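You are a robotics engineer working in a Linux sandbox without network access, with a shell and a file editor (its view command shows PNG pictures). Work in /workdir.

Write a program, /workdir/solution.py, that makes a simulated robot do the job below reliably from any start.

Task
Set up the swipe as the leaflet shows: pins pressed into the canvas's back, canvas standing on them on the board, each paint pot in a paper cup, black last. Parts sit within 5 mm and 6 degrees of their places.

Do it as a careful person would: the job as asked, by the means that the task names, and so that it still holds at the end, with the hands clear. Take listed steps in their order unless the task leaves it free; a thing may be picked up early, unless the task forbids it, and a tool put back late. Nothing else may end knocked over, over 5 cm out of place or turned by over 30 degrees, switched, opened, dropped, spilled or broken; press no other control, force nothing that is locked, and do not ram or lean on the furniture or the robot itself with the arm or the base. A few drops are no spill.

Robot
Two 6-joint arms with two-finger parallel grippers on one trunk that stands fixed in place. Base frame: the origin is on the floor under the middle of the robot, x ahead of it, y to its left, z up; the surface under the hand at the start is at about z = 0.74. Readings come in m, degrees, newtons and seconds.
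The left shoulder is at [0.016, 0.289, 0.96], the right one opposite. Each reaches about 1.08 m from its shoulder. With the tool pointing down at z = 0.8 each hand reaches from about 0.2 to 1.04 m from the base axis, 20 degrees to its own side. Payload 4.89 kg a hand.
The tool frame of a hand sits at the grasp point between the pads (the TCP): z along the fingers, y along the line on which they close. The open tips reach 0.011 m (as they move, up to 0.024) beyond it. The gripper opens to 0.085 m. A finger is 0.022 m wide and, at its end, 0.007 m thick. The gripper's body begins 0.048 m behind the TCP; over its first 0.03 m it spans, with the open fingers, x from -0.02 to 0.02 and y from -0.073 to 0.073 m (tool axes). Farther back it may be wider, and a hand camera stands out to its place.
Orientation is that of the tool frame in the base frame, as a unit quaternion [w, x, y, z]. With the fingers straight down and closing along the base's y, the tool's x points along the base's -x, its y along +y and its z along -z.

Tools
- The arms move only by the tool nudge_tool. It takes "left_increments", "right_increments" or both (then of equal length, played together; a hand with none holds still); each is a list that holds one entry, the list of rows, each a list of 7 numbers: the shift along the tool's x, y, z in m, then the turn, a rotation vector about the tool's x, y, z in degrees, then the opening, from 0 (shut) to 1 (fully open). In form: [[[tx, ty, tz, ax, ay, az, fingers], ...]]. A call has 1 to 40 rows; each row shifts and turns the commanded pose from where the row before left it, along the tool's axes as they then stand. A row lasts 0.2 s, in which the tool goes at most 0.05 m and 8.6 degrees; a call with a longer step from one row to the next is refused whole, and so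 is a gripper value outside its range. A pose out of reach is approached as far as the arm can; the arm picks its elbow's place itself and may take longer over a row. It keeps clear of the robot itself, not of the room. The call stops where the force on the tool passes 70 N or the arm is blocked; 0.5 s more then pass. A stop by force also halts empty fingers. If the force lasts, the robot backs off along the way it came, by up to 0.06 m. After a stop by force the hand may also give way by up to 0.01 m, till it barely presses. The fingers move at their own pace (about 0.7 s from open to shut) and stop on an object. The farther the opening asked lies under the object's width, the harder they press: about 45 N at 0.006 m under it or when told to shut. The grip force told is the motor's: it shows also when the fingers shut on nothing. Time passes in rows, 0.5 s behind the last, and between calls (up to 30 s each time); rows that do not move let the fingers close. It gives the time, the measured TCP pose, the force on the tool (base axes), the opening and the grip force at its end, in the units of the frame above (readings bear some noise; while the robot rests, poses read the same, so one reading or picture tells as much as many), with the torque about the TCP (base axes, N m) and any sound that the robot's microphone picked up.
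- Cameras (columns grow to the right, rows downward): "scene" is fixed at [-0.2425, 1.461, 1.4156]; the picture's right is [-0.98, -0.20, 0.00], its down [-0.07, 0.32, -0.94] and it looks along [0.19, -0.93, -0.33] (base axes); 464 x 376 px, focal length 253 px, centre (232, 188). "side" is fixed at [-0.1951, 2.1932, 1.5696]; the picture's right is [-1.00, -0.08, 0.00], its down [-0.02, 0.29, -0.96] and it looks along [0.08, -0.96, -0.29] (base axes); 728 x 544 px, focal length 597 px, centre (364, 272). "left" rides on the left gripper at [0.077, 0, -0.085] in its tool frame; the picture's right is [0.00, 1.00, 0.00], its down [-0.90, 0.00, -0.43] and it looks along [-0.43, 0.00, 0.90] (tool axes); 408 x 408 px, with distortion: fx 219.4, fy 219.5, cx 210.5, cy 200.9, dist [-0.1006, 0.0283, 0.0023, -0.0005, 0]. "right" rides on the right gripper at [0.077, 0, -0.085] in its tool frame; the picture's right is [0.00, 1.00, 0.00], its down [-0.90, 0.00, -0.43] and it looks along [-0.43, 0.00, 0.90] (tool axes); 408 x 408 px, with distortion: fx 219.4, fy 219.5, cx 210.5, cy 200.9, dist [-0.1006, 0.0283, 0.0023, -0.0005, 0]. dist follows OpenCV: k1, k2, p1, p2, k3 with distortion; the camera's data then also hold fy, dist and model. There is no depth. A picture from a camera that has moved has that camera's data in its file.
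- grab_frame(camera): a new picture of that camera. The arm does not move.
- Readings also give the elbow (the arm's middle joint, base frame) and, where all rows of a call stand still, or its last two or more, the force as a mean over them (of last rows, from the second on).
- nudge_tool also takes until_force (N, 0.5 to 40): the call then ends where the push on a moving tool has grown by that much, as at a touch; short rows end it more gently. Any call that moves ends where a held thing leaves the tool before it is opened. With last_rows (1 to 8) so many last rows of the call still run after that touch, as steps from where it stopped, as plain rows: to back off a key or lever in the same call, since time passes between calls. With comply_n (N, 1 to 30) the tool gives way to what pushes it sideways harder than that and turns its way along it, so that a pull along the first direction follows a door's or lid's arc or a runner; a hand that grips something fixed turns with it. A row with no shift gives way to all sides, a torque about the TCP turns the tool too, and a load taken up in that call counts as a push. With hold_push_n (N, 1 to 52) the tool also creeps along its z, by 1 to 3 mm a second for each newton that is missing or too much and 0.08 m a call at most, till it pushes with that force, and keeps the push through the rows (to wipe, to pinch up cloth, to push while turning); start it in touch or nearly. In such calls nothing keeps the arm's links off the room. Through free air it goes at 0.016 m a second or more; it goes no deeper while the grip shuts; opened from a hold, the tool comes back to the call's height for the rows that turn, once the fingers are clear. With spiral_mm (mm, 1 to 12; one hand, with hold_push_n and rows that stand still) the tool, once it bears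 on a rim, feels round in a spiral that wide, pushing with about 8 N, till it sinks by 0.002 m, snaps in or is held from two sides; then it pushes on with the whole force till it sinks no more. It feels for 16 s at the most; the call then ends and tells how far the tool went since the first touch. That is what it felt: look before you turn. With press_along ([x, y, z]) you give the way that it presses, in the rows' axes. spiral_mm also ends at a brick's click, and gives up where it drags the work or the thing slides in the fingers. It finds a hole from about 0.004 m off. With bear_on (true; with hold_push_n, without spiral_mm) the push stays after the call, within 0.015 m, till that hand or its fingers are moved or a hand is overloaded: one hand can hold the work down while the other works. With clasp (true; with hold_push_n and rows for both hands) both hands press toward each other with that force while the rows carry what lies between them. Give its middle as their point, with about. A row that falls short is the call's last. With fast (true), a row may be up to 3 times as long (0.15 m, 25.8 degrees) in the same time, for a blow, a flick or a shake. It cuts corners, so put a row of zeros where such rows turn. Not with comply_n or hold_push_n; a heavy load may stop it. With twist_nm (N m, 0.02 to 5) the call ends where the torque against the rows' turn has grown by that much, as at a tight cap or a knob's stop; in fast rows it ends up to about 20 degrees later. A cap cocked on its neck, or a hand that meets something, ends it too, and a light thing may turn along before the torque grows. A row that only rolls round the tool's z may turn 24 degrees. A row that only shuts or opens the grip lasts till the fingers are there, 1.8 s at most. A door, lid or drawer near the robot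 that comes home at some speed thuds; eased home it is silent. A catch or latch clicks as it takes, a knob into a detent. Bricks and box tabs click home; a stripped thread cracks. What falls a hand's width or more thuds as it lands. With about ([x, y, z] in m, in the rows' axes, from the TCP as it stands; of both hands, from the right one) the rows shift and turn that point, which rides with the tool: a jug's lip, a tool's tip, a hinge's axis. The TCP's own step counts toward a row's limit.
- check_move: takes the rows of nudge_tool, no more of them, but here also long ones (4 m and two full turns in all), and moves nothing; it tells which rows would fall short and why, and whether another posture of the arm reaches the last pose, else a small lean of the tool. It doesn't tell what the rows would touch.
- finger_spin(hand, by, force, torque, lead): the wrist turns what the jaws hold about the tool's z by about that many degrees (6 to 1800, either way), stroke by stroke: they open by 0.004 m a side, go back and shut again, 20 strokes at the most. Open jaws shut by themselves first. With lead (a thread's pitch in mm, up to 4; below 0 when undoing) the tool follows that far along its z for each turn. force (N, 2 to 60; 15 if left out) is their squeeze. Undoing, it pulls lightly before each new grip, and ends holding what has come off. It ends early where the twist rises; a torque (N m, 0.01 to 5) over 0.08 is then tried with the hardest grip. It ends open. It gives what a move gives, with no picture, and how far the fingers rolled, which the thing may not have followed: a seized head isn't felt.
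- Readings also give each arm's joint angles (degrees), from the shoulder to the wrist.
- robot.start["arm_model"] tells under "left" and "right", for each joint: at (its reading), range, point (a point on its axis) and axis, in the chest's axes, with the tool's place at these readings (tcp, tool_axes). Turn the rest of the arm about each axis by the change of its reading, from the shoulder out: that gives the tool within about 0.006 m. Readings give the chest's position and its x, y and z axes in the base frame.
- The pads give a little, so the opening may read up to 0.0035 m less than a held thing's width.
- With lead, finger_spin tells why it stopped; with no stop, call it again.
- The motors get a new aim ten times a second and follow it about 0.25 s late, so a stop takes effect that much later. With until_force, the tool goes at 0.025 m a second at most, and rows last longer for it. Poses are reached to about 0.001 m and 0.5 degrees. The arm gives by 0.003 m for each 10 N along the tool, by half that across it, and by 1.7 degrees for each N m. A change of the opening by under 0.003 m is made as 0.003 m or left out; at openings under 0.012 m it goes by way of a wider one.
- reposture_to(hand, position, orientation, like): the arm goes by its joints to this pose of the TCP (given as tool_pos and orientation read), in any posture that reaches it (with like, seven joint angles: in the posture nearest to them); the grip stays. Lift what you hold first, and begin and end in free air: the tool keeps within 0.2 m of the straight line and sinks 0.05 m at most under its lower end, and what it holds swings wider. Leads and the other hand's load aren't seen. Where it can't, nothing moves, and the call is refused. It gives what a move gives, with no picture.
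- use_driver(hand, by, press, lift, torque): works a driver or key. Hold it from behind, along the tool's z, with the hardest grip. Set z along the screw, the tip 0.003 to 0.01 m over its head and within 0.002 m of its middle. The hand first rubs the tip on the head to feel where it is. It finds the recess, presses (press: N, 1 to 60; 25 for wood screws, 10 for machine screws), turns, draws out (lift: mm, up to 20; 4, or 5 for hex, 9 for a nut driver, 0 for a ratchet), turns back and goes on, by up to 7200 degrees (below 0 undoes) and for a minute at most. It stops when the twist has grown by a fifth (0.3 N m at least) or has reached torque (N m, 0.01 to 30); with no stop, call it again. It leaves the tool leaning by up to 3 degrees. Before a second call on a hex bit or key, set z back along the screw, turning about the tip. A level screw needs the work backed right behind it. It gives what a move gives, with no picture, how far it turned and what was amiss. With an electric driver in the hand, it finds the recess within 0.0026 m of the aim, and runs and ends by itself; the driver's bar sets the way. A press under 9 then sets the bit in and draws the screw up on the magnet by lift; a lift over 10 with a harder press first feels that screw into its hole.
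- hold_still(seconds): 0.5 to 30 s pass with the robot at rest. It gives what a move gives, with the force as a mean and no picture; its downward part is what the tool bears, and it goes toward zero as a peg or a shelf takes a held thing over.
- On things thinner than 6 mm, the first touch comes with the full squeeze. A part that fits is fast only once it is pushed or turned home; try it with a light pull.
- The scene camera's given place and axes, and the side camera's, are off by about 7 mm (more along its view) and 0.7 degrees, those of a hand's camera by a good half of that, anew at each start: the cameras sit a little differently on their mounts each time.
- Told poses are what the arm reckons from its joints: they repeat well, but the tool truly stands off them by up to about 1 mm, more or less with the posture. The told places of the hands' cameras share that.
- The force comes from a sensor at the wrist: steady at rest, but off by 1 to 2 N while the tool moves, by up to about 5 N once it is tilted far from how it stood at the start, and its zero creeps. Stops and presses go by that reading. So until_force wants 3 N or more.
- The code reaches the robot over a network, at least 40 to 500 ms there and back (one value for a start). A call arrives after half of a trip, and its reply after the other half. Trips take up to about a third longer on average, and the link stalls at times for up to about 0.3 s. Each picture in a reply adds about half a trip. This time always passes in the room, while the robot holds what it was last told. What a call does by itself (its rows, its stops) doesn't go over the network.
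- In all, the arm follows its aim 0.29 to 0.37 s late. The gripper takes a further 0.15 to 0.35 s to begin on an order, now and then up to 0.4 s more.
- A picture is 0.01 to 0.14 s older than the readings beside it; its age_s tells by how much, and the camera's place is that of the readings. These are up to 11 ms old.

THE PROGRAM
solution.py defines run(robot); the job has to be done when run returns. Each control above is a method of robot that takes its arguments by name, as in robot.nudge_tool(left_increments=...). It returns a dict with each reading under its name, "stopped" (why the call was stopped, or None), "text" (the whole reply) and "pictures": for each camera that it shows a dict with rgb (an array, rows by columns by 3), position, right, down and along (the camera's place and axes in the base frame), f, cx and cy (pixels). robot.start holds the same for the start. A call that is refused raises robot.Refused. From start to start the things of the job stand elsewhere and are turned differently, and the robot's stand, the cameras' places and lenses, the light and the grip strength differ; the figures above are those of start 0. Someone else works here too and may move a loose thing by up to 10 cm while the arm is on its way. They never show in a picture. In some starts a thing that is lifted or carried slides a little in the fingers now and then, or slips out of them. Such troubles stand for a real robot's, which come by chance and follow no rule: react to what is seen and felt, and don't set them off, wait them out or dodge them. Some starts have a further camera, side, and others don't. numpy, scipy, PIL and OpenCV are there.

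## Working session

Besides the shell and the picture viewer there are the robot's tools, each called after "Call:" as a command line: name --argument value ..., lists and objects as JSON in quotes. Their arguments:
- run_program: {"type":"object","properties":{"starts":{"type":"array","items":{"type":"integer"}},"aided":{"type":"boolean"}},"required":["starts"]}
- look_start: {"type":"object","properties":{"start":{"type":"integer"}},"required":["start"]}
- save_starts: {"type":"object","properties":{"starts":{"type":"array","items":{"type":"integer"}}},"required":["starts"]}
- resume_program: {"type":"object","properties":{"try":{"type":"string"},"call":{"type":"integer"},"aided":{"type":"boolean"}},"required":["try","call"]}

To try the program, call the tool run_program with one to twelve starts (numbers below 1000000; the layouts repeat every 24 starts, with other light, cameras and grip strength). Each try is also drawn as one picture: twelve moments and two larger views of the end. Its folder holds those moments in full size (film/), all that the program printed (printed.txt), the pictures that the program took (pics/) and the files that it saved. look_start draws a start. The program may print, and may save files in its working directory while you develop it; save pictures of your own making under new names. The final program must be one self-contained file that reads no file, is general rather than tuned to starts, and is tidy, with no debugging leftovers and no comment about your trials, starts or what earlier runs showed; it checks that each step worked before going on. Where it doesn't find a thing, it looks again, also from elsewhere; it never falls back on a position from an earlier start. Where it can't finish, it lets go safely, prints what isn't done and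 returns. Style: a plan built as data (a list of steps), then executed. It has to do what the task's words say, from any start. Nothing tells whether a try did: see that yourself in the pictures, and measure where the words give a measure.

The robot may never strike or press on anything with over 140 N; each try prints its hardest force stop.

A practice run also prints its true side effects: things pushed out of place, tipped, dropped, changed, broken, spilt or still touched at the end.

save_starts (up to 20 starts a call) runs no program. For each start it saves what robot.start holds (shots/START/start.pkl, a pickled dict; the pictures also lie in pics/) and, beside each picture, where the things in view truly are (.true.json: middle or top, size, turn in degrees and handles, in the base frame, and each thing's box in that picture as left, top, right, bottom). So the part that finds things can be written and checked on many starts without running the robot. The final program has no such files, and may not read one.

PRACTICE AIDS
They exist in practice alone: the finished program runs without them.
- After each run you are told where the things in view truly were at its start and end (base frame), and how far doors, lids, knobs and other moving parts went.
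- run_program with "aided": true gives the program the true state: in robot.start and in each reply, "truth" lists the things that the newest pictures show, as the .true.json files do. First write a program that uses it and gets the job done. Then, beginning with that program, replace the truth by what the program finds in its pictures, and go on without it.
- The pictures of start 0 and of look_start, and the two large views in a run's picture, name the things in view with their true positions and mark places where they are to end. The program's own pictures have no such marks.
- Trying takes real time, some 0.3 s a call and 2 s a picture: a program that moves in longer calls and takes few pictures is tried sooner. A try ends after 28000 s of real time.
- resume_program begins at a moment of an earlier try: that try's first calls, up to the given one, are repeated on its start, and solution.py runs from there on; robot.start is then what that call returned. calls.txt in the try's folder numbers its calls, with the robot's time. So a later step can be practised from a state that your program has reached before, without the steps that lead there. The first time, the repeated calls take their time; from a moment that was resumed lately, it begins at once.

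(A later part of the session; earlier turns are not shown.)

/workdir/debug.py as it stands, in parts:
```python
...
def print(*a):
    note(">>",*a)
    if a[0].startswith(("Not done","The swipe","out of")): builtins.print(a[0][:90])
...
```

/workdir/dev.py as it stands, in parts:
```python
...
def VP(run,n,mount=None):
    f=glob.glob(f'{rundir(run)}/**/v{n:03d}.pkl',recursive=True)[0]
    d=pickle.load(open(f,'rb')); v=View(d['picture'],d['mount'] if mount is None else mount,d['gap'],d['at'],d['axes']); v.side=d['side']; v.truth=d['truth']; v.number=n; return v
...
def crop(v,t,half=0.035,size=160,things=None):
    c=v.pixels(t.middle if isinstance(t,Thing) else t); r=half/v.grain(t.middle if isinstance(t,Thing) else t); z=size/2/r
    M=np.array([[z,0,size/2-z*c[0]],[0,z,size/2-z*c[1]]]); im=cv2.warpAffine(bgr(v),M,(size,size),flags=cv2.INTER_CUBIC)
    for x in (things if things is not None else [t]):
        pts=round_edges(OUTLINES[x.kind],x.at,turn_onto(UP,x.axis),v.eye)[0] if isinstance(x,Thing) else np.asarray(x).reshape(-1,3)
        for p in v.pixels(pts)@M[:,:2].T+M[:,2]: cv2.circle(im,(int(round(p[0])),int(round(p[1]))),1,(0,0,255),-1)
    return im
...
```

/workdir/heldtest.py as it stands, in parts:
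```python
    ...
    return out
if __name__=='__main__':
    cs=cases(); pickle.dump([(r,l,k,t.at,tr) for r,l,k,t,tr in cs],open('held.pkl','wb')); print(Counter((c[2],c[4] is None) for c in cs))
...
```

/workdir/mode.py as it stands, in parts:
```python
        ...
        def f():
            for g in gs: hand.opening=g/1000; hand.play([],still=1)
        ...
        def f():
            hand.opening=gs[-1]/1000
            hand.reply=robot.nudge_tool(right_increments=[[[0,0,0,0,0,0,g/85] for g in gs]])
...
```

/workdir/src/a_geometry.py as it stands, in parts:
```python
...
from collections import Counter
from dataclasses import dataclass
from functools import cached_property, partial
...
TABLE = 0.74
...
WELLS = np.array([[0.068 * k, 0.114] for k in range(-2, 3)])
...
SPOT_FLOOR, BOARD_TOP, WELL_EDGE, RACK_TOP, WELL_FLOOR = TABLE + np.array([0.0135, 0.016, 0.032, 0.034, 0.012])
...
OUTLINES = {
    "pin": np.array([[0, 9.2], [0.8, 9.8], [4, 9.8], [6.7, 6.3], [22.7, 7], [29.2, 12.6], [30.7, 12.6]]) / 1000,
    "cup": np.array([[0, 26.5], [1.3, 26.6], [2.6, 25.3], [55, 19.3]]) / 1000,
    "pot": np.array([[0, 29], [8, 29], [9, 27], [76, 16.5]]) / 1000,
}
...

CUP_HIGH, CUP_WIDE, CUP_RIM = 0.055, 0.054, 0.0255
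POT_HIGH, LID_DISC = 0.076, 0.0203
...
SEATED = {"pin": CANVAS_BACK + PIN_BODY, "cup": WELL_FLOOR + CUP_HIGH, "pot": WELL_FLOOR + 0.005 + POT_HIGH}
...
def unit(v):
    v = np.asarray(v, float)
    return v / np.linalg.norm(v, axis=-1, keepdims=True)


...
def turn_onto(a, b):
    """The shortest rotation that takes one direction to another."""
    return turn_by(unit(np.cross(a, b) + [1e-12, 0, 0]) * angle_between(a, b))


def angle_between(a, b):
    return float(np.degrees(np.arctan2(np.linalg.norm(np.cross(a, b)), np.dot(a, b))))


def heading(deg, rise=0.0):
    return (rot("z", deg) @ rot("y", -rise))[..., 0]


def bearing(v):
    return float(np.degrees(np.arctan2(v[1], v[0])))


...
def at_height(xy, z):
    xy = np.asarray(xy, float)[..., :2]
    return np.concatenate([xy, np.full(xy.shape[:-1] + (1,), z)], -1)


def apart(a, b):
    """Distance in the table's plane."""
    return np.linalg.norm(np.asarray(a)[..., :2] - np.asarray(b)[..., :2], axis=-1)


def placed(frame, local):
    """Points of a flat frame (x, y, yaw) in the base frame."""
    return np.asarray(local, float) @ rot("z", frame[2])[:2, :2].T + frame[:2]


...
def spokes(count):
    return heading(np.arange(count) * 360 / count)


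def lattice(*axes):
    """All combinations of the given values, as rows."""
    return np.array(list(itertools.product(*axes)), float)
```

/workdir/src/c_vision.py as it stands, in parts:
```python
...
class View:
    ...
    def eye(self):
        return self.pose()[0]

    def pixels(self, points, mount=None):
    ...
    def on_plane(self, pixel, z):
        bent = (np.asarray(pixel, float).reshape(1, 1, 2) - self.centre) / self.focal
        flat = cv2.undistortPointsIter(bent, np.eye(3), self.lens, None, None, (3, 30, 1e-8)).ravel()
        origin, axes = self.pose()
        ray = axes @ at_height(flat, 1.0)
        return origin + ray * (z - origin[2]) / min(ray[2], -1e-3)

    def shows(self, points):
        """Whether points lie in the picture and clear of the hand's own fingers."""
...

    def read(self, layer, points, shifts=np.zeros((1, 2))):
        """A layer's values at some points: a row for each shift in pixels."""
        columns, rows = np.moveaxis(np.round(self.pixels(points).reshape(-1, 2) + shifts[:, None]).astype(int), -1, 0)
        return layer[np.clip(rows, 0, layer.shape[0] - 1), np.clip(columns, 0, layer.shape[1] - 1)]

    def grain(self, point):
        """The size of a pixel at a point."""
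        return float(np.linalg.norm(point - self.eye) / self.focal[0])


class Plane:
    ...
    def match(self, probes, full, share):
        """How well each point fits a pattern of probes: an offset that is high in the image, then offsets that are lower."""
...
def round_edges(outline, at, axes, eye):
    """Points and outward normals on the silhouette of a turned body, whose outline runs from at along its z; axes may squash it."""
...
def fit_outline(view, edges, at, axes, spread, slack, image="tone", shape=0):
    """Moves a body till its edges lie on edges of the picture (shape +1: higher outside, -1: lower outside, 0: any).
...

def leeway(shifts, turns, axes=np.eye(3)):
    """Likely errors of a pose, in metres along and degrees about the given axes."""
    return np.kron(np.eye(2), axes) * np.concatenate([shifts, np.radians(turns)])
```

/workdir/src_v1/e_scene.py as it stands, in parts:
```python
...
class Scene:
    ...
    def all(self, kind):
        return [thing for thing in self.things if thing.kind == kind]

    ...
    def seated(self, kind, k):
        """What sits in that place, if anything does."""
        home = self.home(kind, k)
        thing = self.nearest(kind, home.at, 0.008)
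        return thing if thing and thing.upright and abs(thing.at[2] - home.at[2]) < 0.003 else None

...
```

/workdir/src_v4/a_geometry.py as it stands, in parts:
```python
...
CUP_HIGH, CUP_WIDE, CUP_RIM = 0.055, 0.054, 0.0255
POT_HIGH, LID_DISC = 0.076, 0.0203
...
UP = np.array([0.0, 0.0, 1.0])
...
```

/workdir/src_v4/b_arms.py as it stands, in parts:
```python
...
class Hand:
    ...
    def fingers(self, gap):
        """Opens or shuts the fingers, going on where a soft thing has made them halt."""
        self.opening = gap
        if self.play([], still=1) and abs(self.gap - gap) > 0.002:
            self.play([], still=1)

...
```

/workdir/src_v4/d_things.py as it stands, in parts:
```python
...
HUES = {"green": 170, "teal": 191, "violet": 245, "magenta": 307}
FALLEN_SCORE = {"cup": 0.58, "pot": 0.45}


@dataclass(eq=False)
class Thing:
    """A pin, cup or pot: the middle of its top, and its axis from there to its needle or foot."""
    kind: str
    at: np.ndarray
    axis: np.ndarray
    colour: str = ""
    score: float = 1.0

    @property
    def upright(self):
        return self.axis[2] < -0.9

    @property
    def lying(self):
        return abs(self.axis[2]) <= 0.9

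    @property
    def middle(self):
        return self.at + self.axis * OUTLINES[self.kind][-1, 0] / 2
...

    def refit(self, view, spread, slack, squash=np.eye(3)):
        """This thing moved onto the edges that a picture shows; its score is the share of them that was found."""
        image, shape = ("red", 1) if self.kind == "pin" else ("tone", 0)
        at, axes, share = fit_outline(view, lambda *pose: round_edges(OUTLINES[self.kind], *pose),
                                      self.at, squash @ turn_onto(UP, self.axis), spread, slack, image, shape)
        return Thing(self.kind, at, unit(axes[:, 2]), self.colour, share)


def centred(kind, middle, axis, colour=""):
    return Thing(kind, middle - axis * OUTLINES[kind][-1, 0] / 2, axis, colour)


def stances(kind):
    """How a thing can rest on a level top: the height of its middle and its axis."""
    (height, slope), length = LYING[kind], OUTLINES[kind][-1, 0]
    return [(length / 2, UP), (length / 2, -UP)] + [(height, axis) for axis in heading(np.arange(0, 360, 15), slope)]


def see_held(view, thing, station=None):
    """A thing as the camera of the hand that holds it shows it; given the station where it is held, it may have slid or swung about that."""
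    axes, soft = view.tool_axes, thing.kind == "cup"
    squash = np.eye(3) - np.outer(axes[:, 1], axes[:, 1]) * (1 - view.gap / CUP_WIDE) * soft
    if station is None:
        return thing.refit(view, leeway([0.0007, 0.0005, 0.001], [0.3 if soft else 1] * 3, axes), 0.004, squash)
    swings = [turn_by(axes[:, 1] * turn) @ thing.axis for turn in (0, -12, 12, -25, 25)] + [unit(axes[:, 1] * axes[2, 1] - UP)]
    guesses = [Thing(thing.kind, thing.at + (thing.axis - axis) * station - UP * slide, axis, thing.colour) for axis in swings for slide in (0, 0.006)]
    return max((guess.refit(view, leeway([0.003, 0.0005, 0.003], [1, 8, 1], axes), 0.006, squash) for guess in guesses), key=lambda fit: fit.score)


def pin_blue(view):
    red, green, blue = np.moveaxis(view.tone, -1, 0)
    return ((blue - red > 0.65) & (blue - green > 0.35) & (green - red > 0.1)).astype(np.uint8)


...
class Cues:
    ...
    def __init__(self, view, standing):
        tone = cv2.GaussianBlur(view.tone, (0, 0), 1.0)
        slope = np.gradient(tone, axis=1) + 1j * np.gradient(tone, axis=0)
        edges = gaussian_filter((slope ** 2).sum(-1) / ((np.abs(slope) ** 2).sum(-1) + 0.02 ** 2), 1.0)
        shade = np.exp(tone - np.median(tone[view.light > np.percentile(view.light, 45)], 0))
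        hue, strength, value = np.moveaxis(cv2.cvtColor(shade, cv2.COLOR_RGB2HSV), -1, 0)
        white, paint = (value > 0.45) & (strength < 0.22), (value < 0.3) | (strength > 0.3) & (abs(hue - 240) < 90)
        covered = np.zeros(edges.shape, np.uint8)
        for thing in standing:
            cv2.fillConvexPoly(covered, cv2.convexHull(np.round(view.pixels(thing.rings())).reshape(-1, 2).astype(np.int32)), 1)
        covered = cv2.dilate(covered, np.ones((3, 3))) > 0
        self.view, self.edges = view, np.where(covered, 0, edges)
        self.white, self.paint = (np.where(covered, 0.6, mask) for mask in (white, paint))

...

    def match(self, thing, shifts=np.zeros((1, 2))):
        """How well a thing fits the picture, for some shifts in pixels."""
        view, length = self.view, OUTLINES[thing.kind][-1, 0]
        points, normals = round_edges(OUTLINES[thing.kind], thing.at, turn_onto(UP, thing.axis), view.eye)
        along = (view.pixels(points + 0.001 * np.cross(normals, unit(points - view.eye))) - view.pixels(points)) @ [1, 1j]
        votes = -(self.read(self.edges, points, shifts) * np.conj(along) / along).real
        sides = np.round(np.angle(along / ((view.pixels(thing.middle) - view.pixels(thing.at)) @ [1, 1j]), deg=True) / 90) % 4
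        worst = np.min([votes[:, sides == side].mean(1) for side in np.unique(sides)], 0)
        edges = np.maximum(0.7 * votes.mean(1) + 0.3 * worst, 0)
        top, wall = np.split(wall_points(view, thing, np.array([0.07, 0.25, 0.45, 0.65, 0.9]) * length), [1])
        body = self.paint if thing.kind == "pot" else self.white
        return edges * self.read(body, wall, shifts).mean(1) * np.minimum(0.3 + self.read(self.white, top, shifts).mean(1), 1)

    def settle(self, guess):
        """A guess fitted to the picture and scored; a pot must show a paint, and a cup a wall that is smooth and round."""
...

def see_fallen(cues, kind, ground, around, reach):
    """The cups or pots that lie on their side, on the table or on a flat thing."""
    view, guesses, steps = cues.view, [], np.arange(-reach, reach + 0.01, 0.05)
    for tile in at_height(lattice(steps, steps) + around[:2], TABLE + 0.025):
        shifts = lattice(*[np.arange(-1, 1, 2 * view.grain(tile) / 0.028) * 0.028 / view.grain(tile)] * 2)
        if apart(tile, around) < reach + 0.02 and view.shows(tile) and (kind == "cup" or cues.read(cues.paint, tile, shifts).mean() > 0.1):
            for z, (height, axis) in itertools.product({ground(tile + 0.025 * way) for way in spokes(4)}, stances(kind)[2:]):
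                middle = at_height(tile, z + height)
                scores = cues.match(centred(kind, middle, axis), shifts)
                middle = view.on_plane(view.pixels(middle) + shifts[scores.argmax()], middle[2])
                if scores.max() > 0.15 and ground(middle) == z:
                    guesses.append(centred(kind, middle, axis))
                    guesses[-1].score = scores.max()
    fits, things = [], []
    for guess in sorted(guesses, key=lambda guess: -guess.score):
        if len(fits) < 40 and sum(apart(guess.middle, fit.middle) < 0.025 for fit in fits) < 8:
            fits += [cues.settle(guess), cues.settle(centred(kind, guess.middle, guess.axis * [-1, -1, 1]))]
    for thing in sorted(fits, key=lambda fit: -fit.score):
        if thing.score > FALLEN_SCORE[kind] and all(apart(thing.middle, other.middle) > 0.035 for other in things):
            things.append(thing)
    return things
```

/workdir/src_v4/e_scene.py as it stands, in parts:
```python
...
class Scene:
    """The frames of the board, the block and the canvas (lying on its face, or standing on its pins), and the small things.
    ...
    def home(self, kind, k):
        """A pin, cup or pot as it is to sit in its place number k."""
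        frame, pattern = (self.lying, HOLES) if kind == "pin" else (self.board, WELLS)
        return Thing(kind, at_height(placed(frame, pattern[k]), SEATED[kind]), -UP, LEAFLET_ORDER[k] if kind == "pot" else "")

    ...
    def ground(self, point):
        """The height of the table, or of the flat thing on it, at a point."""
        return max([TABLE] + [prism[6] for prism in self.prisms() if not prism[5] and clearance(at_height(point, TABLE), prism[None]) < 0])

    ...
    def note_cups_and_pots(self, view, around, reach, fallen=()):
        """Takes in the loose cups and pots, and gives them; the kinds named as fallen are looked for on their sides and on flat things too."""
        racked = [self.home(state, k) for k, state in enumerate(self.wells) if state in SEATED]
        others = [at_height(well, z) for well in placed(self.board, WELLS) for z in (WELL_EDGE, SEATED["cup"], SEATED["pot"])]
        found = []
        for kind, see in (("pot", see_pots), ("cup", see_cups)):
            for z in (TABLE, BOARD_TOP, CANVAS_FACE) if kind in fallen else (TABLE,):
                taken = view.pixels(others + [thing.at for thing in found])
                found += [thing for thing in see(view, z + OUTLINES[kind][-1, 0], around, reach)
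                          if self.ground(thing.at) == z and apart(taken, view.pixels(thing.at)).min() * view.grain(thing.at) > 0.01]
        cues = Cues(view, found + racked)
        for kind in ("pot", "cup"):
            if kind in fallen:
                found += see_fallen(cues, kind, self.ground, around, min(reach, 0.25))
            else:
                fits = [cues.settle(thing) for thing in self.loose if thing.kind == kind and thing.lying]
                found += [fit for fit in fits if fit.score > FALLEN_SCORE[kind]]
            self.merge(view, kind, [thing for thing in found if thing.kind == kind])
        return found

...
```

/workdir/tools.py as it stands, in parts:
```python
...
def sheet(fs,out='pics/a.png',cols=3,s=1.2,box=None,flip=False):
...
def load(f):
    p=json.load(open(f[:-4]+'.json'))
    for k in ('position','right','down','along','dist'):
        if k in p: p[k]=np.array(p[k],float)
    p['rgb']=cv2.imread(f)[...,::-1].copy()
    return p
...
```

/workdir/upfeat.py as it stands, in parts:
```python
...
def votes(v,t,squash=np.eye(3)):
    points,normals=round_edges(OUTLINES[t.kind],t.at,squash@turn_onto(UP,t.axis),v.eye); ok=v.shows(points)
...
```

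View /workdir/pics/a.png

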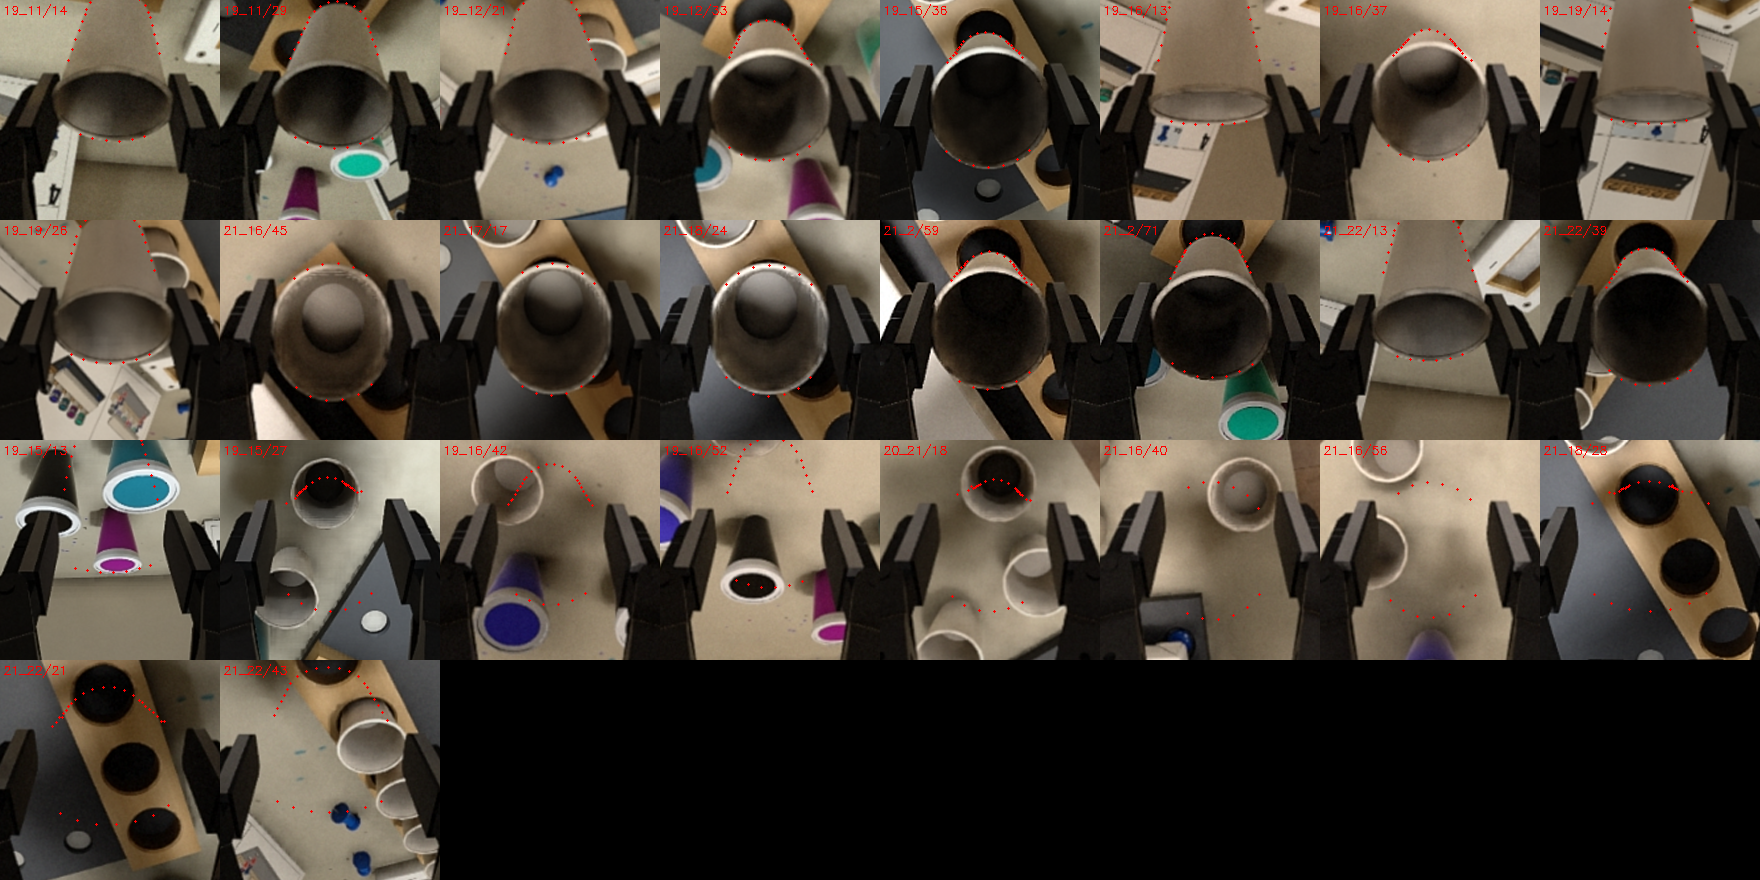

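```bash
cd /workdir && cat > t3.py <<'E'
from dev import *
from upfeat import votes
cs=pickle.load(open('held.pkl','rb')); rng=np.random.default_rng(0)
R={}
for run,look,kind,at,tr in cs:
    v=VP(run,look); ax=v.tool_axes
    for slide in ((0,0.004) if tr is not None else (0,)):
        t=Thing(kind,(at if slide==0 else tr+rng.normal(0,0.0005,3))+UP*slide,-UP)
        for name,sq in (('plain',np.eye(3)),('squash',np.eye(3)-np.outer(ax[:,1],ax[:,1])*(1-v.gap/CUP_WIDE)*0.5))[:1+(kind=='cup')]:
            fits=[Thing(kind,t.at-UP*s,t.axis).refit(v,leeway([0.0007,0.0005,0.001],[0.3 if kind=='cup' else 1]*3,ax),0.004,sq) for s in (0,0.003,0.006)]
            sc=[votes(v,f,sq)[0] for f in fits]; b=int(np.argmax([f.score+s-0.05*i for i,(f,s) in enumerate(zip(fits,sc))])); f=fits[b]
            R.setdefault((kind,name,'gone' if tr is None else slide),[]).append((f.score,sc[b],b,*((f.at-tr)@ax*1000 if tr is not None else (0,0,0)),np.linalg.norm(f.at-t.at)*1000))
for k,r in sorted(R.items(),key=str):
    r=np.array(r); P=lambda x:np.round(np.percentile(x,[0,10,50,90,100]),2)
    print(k,len(r),'share',P(r[:,0]),'votes',P(r[:,1]),'pick',np.bincount(r[:,2].astype(int)),'\n     err',P(np.linalg.norm(r[:,3:6],axis=1)),'mean',r[:,3:6].mean(0).round(1),'moved',P(r[:,6]))
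E
python t3.py; cat up.log
```

```text
('cup', 'plain', 'gone') 19 share [0.   0.25 0.53 0.71 0.74] votes [-0.58 -0.29 -0.04  0.16  0.2 ] pick [8 7 4] 
     err [0. 0. 0. 0. 0.] mean [0. 0. 0.] moved [0.   0.26 3.05 6.04 6.5 ]
('cup', 'plain', 0) 47 share [0.   0.31 0.58 0.78 0.92] votes [0.31 0.35 0.49 0.85 0.92] pick [23 21  3] 
     err [0.28 0.72 2.11 3.43 5.8 ] mean [-0.6 -0.   1.5] moved [0.06 0.14 1.56 3.   5.84]
('cup', 'plain', 0.004) 47 share [0.   0.   0.55 0.72 0.81] votes [0.14 0.3  0.45 0.79 0.91] pick [ 4 20 23] 
     err [0.37 0.72 1.83 2.78 4.87] mean [-0.3 -0.1  0.4] moved [0.15 2.78 4.2  6.26 6.69]
('cup', 'squash', 'gone') 19 share [0.3  0.37 0.52 0.7  0.87] votes [-0.67 -0.24  0.02  0.11  0.2 ] pick [8 6 5] 
     err [0. 0. 0. 0. 0.] mean [0. 0. 0.] moved [0.07 0.34 2.84 6.19 6.3 ]
('cup', 'squash', 0) 47 share [0.   0.55 0.7  0.85 1.  ] votes [0.31 0.47 0.62 0.86 0.91] pick [25 15  7] 
     err [0.3  0.91 1.76 4.33 7.81] mean [-0.5  0.   1.7] moved [0.2  0.3  0.96 4.96 7.41]
('cup', 'squash', 0.004) 47 share [0.   0.53 0.7  0.83 0.92] votes [0.27 0.43 0.59 0.86 0.95] pick [ 2 21 24] 
     err [0.52 0.65 1.62 2.59 4.5 ] mean [-0.2 -0.1  0.6] moved [0.48 2.9  5.07 6.27 6.96]
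('pin', 'plain', 0) 41 share [0.6  0.64 0.72 0.88 1.  ] votes [0.72 0.77 0.84 0.88 0.91] pick [40  1] 
     err [0.1  0.53 0.89 1.42 2.3 ] mean [ 0.1  0.1 -0.2] moved [0.09 0.24 0.4  0.64 1.1 ]
('pin', 'plain', 0.004) 41 share [0.46 0.57 0.72 0.9  0.97] votes [0.68 0.75 0.83 0.89 0.91] pick [ 2 35  4] 
     err [0.33 0.41 0.73 1.19 1.34] mean [-0.1 -0.  -0. ] moved [2.33 3.15 4.   4.84 5.1 ]
('pot', 'plain', 'gone') 5 share [0.   0.21 0.54 0.62 0.63] votes [-0.15 -0.14 -0.05  0.11  0.11] pick [3 1 1] 
     err [0. 0. 0. 0. 0.] mean [0. 0. 0.] moved [0.   0.09 0.65 4.8  5.91]
('pot', 'plain', 0) 37 share [0.49 0.71 0.79 0.97 1.  ] votes [0.49 0.61 0.71 0.8  0.87] pick [34  2  1] 
     err [0.29 0.58 1.15 2.12 5.95] mean [-0.3  0.   0.7] moved [0.09 0.24 0.44 1.05 5.92]
('pot', 'plain', 0.004) 37 share [0.46 0.57 0.78 0.9  1.  ] votes [0.52 0.57 0.71 0.8  0.85] pick [ 3 16 18] 
     err [0.26 0.46 1.32 2.87 3.73] mean [-0.3  0.   0.4] moved [0.47 2.95 4.26 6.09 6.93]
1956
```

```bash
cd /workdir && for i in $(seq 56); do [ -f up.pkl ] && break; sleep 10; done; cat up.log
```

```text
1956
```

```bash
cd /workdir && ls -la up.pkl; ps aux | grep upfeat | head -4
```

```text
agent     6675  0.0  0.0   4320  2640 ?        S    15:47   0:00 grep upfeat
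ls: cannot access 'up.pkl': No such file or directory
```

```bash
cd /workdir && python - <<'E'
p='src/c_vision.py'; s=open(p).read()
s=s.replace('''def leeway(shifts''','''def edge_votes(view, runs, points, normals, shifts=np.zeros((1, 2))):
    """How well a picture's edges run along an outline's points, from -1 to 1, and the outline's directions in the picture."""
    along = np.angle((view.pixels(points + 0.001 * np.cross(normals, unit(points - view.eye))) - view.pixels(points)) @ [1, 1j])
    return -(view.read(runs, points, shifts) * np.exp(-2j * along)).real, along


def leeway(shifts''')
open(p,'w').write(s)
p='src/d_things.py'; s=open(p).read()
s=s.replace('''    score: float = 1.0

    @property
    def upright''','''    score: float = 1.0
    evidence: float = 1.0

    @property
    def upright''')
a=s.index('    def refit(self'); b=s.index('def centred')
s=s[:a]+'''    def refit(self, view, spread, slack, squash=np.eye(3)):
        """This thing moved onto a picture's edges; its score is the share of its outline with an edge, its evidence how well they run along it."""
        image, shape = ("red", 1) if self.kind == "pin" else ("tone", 0)
        edges = partial(round_edges, OUTLINES[self.kind])
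        at, axes, share = fit_outline(view, edges, self.at, squash @ turn_onto(UP, self.axis), spread, slack, image, shape)
        points, normals = edges(at, axes, view.eye)
        shown = view.shows(points)
        evidence = edge_votes(view, view.runs, points, normals)[0][0] @ shown / max(shown.sum(), 8)
        return Thing(self.kind, at, unit(axes[:, 2]), self.colour, share, float(evidence))


'''+s[b:]
a=s.index('def see_held'); b=s.index('def pin_blue')
s=s[:a]+'''def see_held(view, thing):
    """A thing as the camera of the hand that holds it shows it; it may have slid in the fingers."""
    axes, soft = view.tool_axes, thing.kind == "cup"
    squash = np.eye(3) - 0.04 * soft * np.outer(axes[:, 1], axes[:, 1]) + 0.02 * soft * np.outer(axes[:, 0], axes[:, 0])
    spread = leeway([0.0007, 0.0005, 0.001], [0.3 if soft else 1] * 3, axes)
    fits = [replace(thing, at=thing.at + axes @ slide).refit(view, spread, 0.004, squash) for slide in SLIDES]
    return max(fits, key=lambda fit: fit.score + fit.evidence - 40 * np.linalg.norm(fit.at - thing.at))


def see_askew(view, seated):
    """The cup that sticks askew in a well, or None; seated is a cup as it ought to sit there."""
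    guesses = [centred("cup", seated.middle + UP * 0.008 * tilt / 30 - heading(way) * 0.004, heading(way, tilt - 90))
               for tilt, way in lattice([14, 26, 38], np.arange(0, 360, 30))]
    fits = [guess.refit(view, leeway([0.002, 0.002, 0.002], [6, 6, 0]), 0.005) for guess in guesses]
    best = max(fits, key=lambda fit: fit.score + fit.evidence - 30 * apart(fit.middle, seated.middle))
    return best if best.evidence > 0.45 and angle_between(best.axis, -UP) > 5 else None


'''+s[b:]
s=s.replace('''FALLEN_SCORE = {"cup": 0.58, "pot": 0.45}
''','''FALLEN_SCORE = {"cup": 0.58, "pot": 0.45}
SLIDES = np.array([[0, 0, 0], [0, 0, 4], [0, 0, 8], [3, 0, 3], [-3, 0, 3]]) / 1000
''')
a=s.index('        tone = cv2.GaussianBlur(view.tone, (0, 0), 1.0)'); b=s.index('        shade = np.exp')
s=s[:a]+'        tone = cv2.GaussianBlur(view.tone, (0, 0), 1.0)\n'+s[b:]
s=s.replace("covered = np.zeros(edges.shape, np.uint8)","covered = np.zeros(white.shape, np.uint8)")
s=s.replace("self.view, self.edges = view, np.where(covered, 0, edges)","self.view, self.runs = view, np.where(covered, 0, view.runs)")
a=s.index('    def read(self, layer'); b=s.index('    def match(self, thing')
s=s[:a]+s[b:]
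a=s.index('        points, normals = round_edges(OUTLINES[thing.kind], thing.at, turn_onto(UP, thing.axis), view.eye)\n        along'); b=s.index('        worst = np.min')
s=s[:a]+'''        votes, along = edge_votes(view, self.runs, *round_edges(OUTLINES[thing.kind], thing.at, turn_onto(UP, thing.axis), view.eye), shifts)
        sides = np.round((np.degrees(along) - bearing(view.pixels(thing.middle) - view.pixels(thing.at))) / 90) % 4
'''+s[b:]
s=s.replace("self.read(","view.read(").replace("cues.read(","view.read(")
open(p,'w').write(s)
p='src/a_geometry.py'; s=open(p).read()
s=s.replace("from dataclasses import dataclass","from dataclasses import dataclass, replace"); open(p,'w').write(s)
E
cat > t1.py <<'E'
from dev import *
cs,res=pickle.load(open('rack.pkl','rb')); ims=[]
for run,k in (('021_start17',1),('021_start16',1),('021_start18',2),('021_start21',1)):
    for r,look,board in [c for c in cs if c[0]==run][-3:]:
        v=VP(run,look); sc=Scene(); sc.board=board; t0=time.time()
        for kk in (k,0,4):
            t=see_askew(v,sc.home('cup',kk))
            if kk==k:
                tr=min((x for x in v.truth if 'cup' in x['name']),key=lambda x:apart(x['centre'],sc.home('cup',k).at))
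                print(run,look,round(time.time()-t0,1),tr['tilt'],t and (np.round((t.middle-tr['centre'])*1000,1),round(angle_between(t.axis,-UP)),round(bearing(t.axis)),round(t.score,2),round(t.evidence,2)))
                ims.append(crop(v,sc.home('cup',k).middle,0.06,220,things=[t] if t else []))
            elif t: print('   false',kk,round(angle_between(t.axis,-UP)),round(t.score,2),round(t.evidence,2))
sheet(ims,cols=6,s=1)
E
python t1.py
```

```text
021_start17 43 1.1 50 (array([0. , 2.4, 1.5]), 41, 61, 0.87, 0.66)
   false 0 16 0.88 0.64
   false 4 36 0.85 0.7
021_start17 44 1.1 50 (array([1.1, 4. , 0.9]), 41, 63, 0.76, 0.61)
   false 0 19 0.78 0.62
   false 4 25 0.93 0.82
021_start17 45 1.0 50 (array([1.2, 2.7, 1. ]), 39, 59, 0.71, 0.61)
   false 0 11 0.79 0.74
   false 4 26 0.0 0.7
021_start16 80 1.2 46 (array([-0.7,  1.4,  0.4]), 41, 57, 0.85, 0.55)
   false 0 19 0.8 0.61
   false 4 36 0.77 0.67
021_start16 81 1.1 46 (array([-1.5, -0.7, -1.3]), 36, 59, 0.72, 0.54)
   false 0 37 0.8 0.63
   false 4 24 0.83 0.75
021_start16 82 0.9 46 (array([-1.3,  0.3,  1.5]), 41, 59, 0.81, 0.62)
   false 0 14 0.79 0.73
021_start18 56 1.2 42 (array([-2.2, -0.8, -0.7]), 27, -116, 0.8, 0.65)
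   false 0 17 0.82 0.68
   false 4 28 0.65 0.65
021_start18 57 1.1 42 (array([-5.8, -8.6, -4.1]), 15, 93, 0.8, 0.49)
   false 4 25 0.79 0.67
021_start18 58 1.1 42 (array([-2.5,  0.5,  1.3]), 36, -122, 0.95, 0.7)
   false 0 12 0.83 0.76
   false 4 32 0.8 0.7
021_start21 46 1.3 41 (array([-2. ,  2.8,  1.5]), 31, 66, 0.72, 0.62)
   false 0 16 0.89 0.66
   false 4 34 0.68 0.59
021_start21 47 1.2 41 (array([-0.5, -0.8,  2.1]), 40, 87, 0.93, 0.72)
   false 0 15 0.76 0.67
   false 4 25 0.9 0.85
021_start21 48 1.1 41 (array([-4. ,  7.4, -3.7]), 13, 12, 0.7, 0.62)
   false 0 17 0.83 0.8
```

View /workdir/pics/a.png

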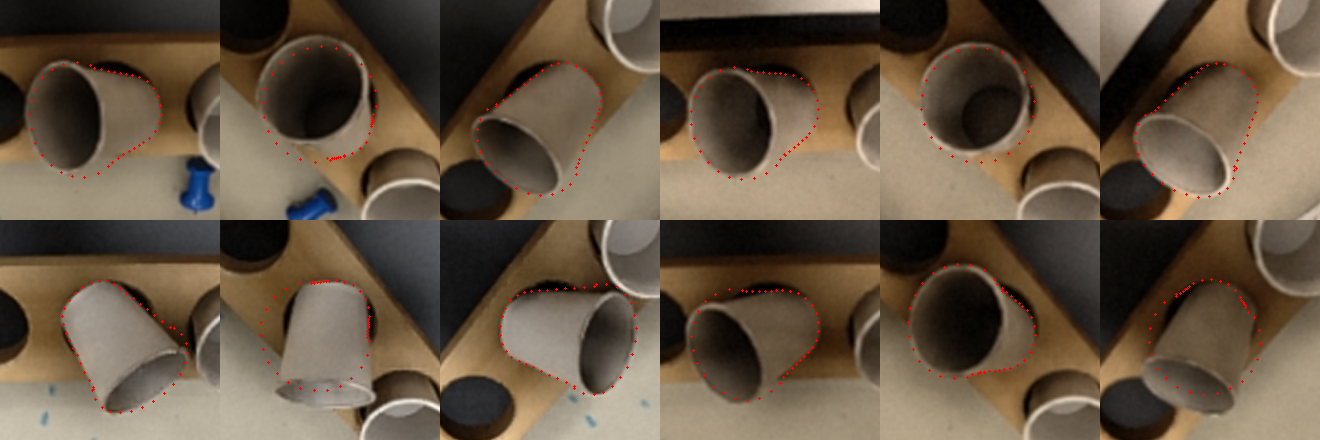

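```bash
cd /workdir && python - <<'E'
p='src/d_things.py'; s=open(p).read()
a=s.index('def see_askew'); b=s.index('def pin_blue')
s=s[:a]+s[b:]
a=s.index('def see_fallen')
s=s[:a]+'''def see_fallen(cues, kind, ground, around, reach, wells):
    """The cups or pots that lie on their side, on the table or on a flat thing, and the cups that stick askew in some wells."""
    view, guesses, steps = cues.view, [], np.arange(-reach, reach + 0.01, 0.05)
    for well, way in itertools.product(wells if kind == "cup" else [], range(0, 360, 15)):
        guess = centred(kind, at_height(well, ASKEW_HEIGHT) - 0.005 * heading(way), heading(way, -45))
        guesses.append(replace(guess, score=cues.match(guess)[0]))
    for tile in at_height(lattice(steps, steps) + around[:2], TABLE + 0.025):
        shifts = lattice(*[np.arange(-1, 1, 2 * view.grain(tile) / 0.028) * 0.028 / view.grain(tile)] * 2)
        if apart(tile, around) < reach + 0.02 and view.shows(tile) and (kind == "cup" or view.read(cues.paint, tile, shifts).mean() > 0.1):
            for z, (height, axis) in itertools.product({ground(tile + 0.025 * way) for way in spokes(4)}, stances(kind)[2:]):
                middle = at_height(tile, z + height)
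                scores = cues.match(centred(kind, middle, axis), shifts)
                middle = view.on_plane(view.pixels(middle) + shifts[scores.argmax()], middle[2])
                if scores.max() > 0.15 and ground(middle) == z:
                    guesses.append(replace(centred(kind, middle, axis), score=scores.max()))
    fits, things = [], []
    for guess in sorted(guesses, key=lambda guess: -guess.score):
        if guess.score > 0.15 and len(fits) < 40 and sum(apart(guess.middle, fit.middle) < 0.025 for fit in fits) < 8:
            fits += [cues.settle(guess), cues.settle(centred(kind, guess.middle, guess.axis * [-1, -1, 1]))]
    for thing in sorted(fits, key=lambda fit: -fit.score):
        if thing.score > FALLEN_SCORE[kind] and all(apart(thing.middle, other.middle) > 0.035 for other in things):
            things.append(thing)
    return things
'''
open(p,'w').write(s)
p='src/a_geometry.py'; s=open(p).read()
s=s.replace("CUP_HIGH, CUP_WIDE, CUP_RIM = 0.055, 0.054, 0.0255","CUP_HIGH, CUP_RIM, ASKEW_HEIGHT = 0.055, 0.0255, WELL_FLOOR + 0.036"); open(p,'w').write(s)
p='src/e_scene.py'; s=open(p).read()
s=s.replace("found += see_fallen(cues, kind, self.ground, around, min(reach, 0.25))","found += see_fallen(cues, kind, self.ground, around, min(reach, 0.25), vacant)")
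s=s.replace('''        others = [at_height(well, z)''','''        vacant = [well for well, state in zip(placed(self.board, WELLS), self.wells) if state not in SEATED and apart(well, around) < reach]
        others = [at_height(well, z)''')
open(p,'w').write(s)
E
grep -n CUP_WIDE src/*.py; cat > t1.py <<'E'
from dev import *
cs,res=pickle.load(open('rack.pkl','rb')); ims=[]
for run,k in (('021_start17',1),('021_start16',1),('021_start18',2),('021_start21',1)):
    for r,look,board in [c for c in cs if c[0]==run][-3:]:
        v=VP(run,look); sc=Scene(); sc.board=board; t0=time.time(); sc.wells=['cup']*k+['unknown']+['empty']*(4-k)
        if '16' in run: sc.standing=board
        w=sc.home('cup',k); tr=min((x for x in v.truth if 'cup' in x['name']),key=lambda x:apart(x['centre'],w.at))
        found=[t for t in sc.note_cups_and_pots(v,w.at,0.2,['cup']) if t.lying]
        print(run,look,round(time.time()-t0,1),tr['tilt'],np.round((tr['centre']-w.middle)*1000),[(np.round((t.middle-tr['centre'])*1000,1),round(angle_between(t.axis,-UP)),round(bearing(t.axis)),round(t.score,2)) for t in found])
        ims.append(crop(v,w.middle,0.06,220,things=found))
sheet(ims,cols=6,s=1)
E
python t1.py; ls -la up.pkl
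```

```text
021_start17 43 7.5 50 [-3. -7.  9.] [(array([ 0.6, -0.1,  0.4]), 50, 71, np.float64(0.72))]
021_start17 44 7.8 50 [-3. -7.  9.] [(array([-0.1,  0.1,  1.1]), 49, 66, np.float64(0.74))]
021_start17 45 7.5 50 [-3. -7.  9.] [(array([0.2, 0.7, 0.7]), 49, 67, np.float64(0.8))]
021_start16 80 9.2 46 [-2. -6.  9.] [(array([-0.2,  0.2, -1.2]), 45, 61, np.float64(0.58))]
021_start16 81 8.6 46 [-2. -6.  9.] []
021_start16 82 10.7 46 [-2. -6.  9.] [(array([-0.8, -0.5,  0.3]), 45, 61, np.float64(0.66))]
021_start18 56 7.6 42 [5. 4. 7.] [(array([-0.7,  0. , -0.3]), 43, -134, np.float64(0.89))]
021_start18 57 8.2 42 [5. 4. 7.] [(array([-0.5, -0.2,  0.6]), 43, -132, np.float64(0.71))]
021_start18 58 8.3 42 [5. 4. 7.] [(array([-0.5,  0.6, -0.1]), 45, -134, np.float64(0.77))]
021_start21 46 7.5 41 [ 0. -6.  7.] [(array([ 0.1,  0. , -0.6]), 44, 88, np.float64(0.65))]
021_start21 47 6.1 41 [ 0. -6.  7.] [(array([-0.1, -0.2,  0.4]), 41, 88, np.float64(0.67))]
021_start21 48 6.7 41 [ 0. -6.  7.] []
-rw-r--r-- 1 agent agent 21255884 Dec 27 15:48 up.pkl
```

```bash
cd /workdir && sed -i 's/- 0.005 \* heading(way), heading(way, -45)/- 0.007 * heading(way), heading(way, -45)/' src/d_things.py && cat > upana.py <<'E'
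from dev import *
res=pickle.load(open('up.pkl','rb'))
P=lambda x:np.round(np.percentile(x,[0,1,5,25,50,75,95,99,100]),2) if len(x) else None
def old(r):
    if r['kind']=='pot':
        disc,near,far=r['pale']
        ok=r['mark']>0.6 and r['share']>0.6 and 0.7<r['r']/LID_DISC<1.08 and r['col'] and np.median(far-disc)>0.6*np.median(near-disc)>0.1
        return ok and r['mark']*r['share']*(0.5+0.5*r['body'])>0.45
    inside=r['prof'][6]; rim=r['prof'][int(round(r['r']*1000))-6] if r['r']<0.033 else inside
    return r['mark']>0.2 and r['share']>0.6 and abs(r['r']-CUP_RIM)<0.0015 and np.ptp(inside-rim)<0.4 and np.mean(rim-inside)<1.9 and r['share']*r['body']>0.5
if __name__=='__main__':
  for kind in ('pot','cup'):
    R=[r for r in res if r['kind']==kind and r['grain']<0.0022]; M=[r for r in R if r.get('missed')]; C=[r for r in R if not r.get('missed')]
    T=[r for r in C if r['true']]; F=[r for r in C if not r['true']]
    print(kind,'missed',len(M),'true',len(T),'accepted',sum(bool(old(r)) for r in T),'false accepted',sum(bool(old(r)) for r in F))
    Fa=[r for r in F if old(r)]
    print(Counter((r['z'],re.sub(r'0\.\d+',lambda m:m[0][:4],' '.join(r['other'])),r['col'] if kind=='pot' else '') for r in Fa).most_common(12)) if (re:=__import__('re')) else 0
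    for name,S in (('true',T),('falseacc',Fa)):
        for f in ('mark','share','body'): print('  ',name,f,P([r[f] for r in S]))
        print('  ',name,'votes',P([r['votes'][0] for r in S])); print('  ',name,'r',P([r['r']*1000 for r in S]))
E
python upana.py
```

```text
pot missed 7 true 1321 accepted 1292 false accepted 1477
[((np.float64(0.833), 'pot0.77', 'teal'), 323), ((np.float64(0.833), 'pot0.77', 'black'), 310), ((np.float64(0.833), 'pot0.77', 'violet'), 247), ((np.float64(0.833), 'pot0.77', 'green'), 184), ((np.float64(0.833), 'pot0.77', 'magenta'), 172), ((np.float64(0.833), 'cup0.76', 'black'), 93), ((0.816, 'cup0.76', 'black'), 82), ((0.816, 'cup0.77 pot0.79', 'green'), 18), ((0.816, 'pot0.79 cup0.77', 'magenta'), 11), ((0.816, 'pot0.79 cup0.77', 'green'), 6), ((0.816, 'cup0.77 pot0.79', 'magenta'), 4), ((np.float64(0.833), 'pot0.79', 'teal'), 4)]
   true mark [0.51 0.65 0.92 0.99 1.   1.   1.   1.   1.  ]
   true share [0.56 0.69 0.79 1.   1.   1.   1.   1.   1.  ]
   true body [0.26 0.35 0.46 0.6  0.72 0.82 0.95 1.   1.  ]
   true votes [0.15 0.35 0.52 0.63 0.68 0.73 0.81 0.91 0.93]
   true r [16.89 17.91 18.68 19.46 20.06 20.54 20.92 21.09 21.23]
   falseacc mark [0.62 0.78 0.89 0.96 0.98 0.99 1.   1.   1.  ]
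   falseacc share [0.65 0.7  0.77 0.98 1.   1.   1.   1.   1.  ]
   falseacc body [0.22 0.3  0.37 0.45 0.51 0.58 0.68 0.74 0.91]
   falseacc votes [-0.06  0.01  0.12  0.34  0.49  0.57  0.67  0.72  0.89]
   falseacc r [16.05 16.88 17.28 18.14 18.71 19.32 21.57 21.86 21.92]
cup missed 15 true 1760 accepted 1721 false accepted 974
[((np.float64(0.807), 'cup0.76', ''), 636), ((0.795, 'cup0.78', ''), 325), ((np.float64(0.807), 'cup0.78', ''), 7), ((0.795, 'cup0.77', ''), 4), ((np.float64(0.807), 'cup0.77', ''), 1), ((0.795, 'pot0.77', ''), 1)]
   true mark [0.16 0.25 0.39 0.57 0.64 0.71 0.77 0.8  0.85]
   true share [0.46 0.67 0.77 0.94 0.98 1.   1.   1.   1.  ]
   true body [0.48 0.59 0.69 0.79 0.85 0.92 1.   1.   1.  ]
   true votes [0.2  0.29 0.41 0.57 0.67 0.75 0.84 0.89 0.94]
   true r [22.88 24.95 25.09 25.31 25.42 25.51 25.61 25.72 26.72]
   falseacc mark [0.2  0.22 0.29 0.45 0.56 0.65 0.74 0.78 0.86]
   falseacc share [0.65 0.73 0.83 0.96 1.   1.   1.   1.   1.  ]
   falseacc body [0.5  0.52 0.58 0.7  0.79 0.88 1.   1.   1.  ]
   falseacc votes [-0.02  0.21  0.37  0.52  0.6   0.7   0.78  0.85  0.92]
   falseacc r [24.   24.01 24.05 24.38 24.55 26.46 26.96 26.99 27.  ]
```

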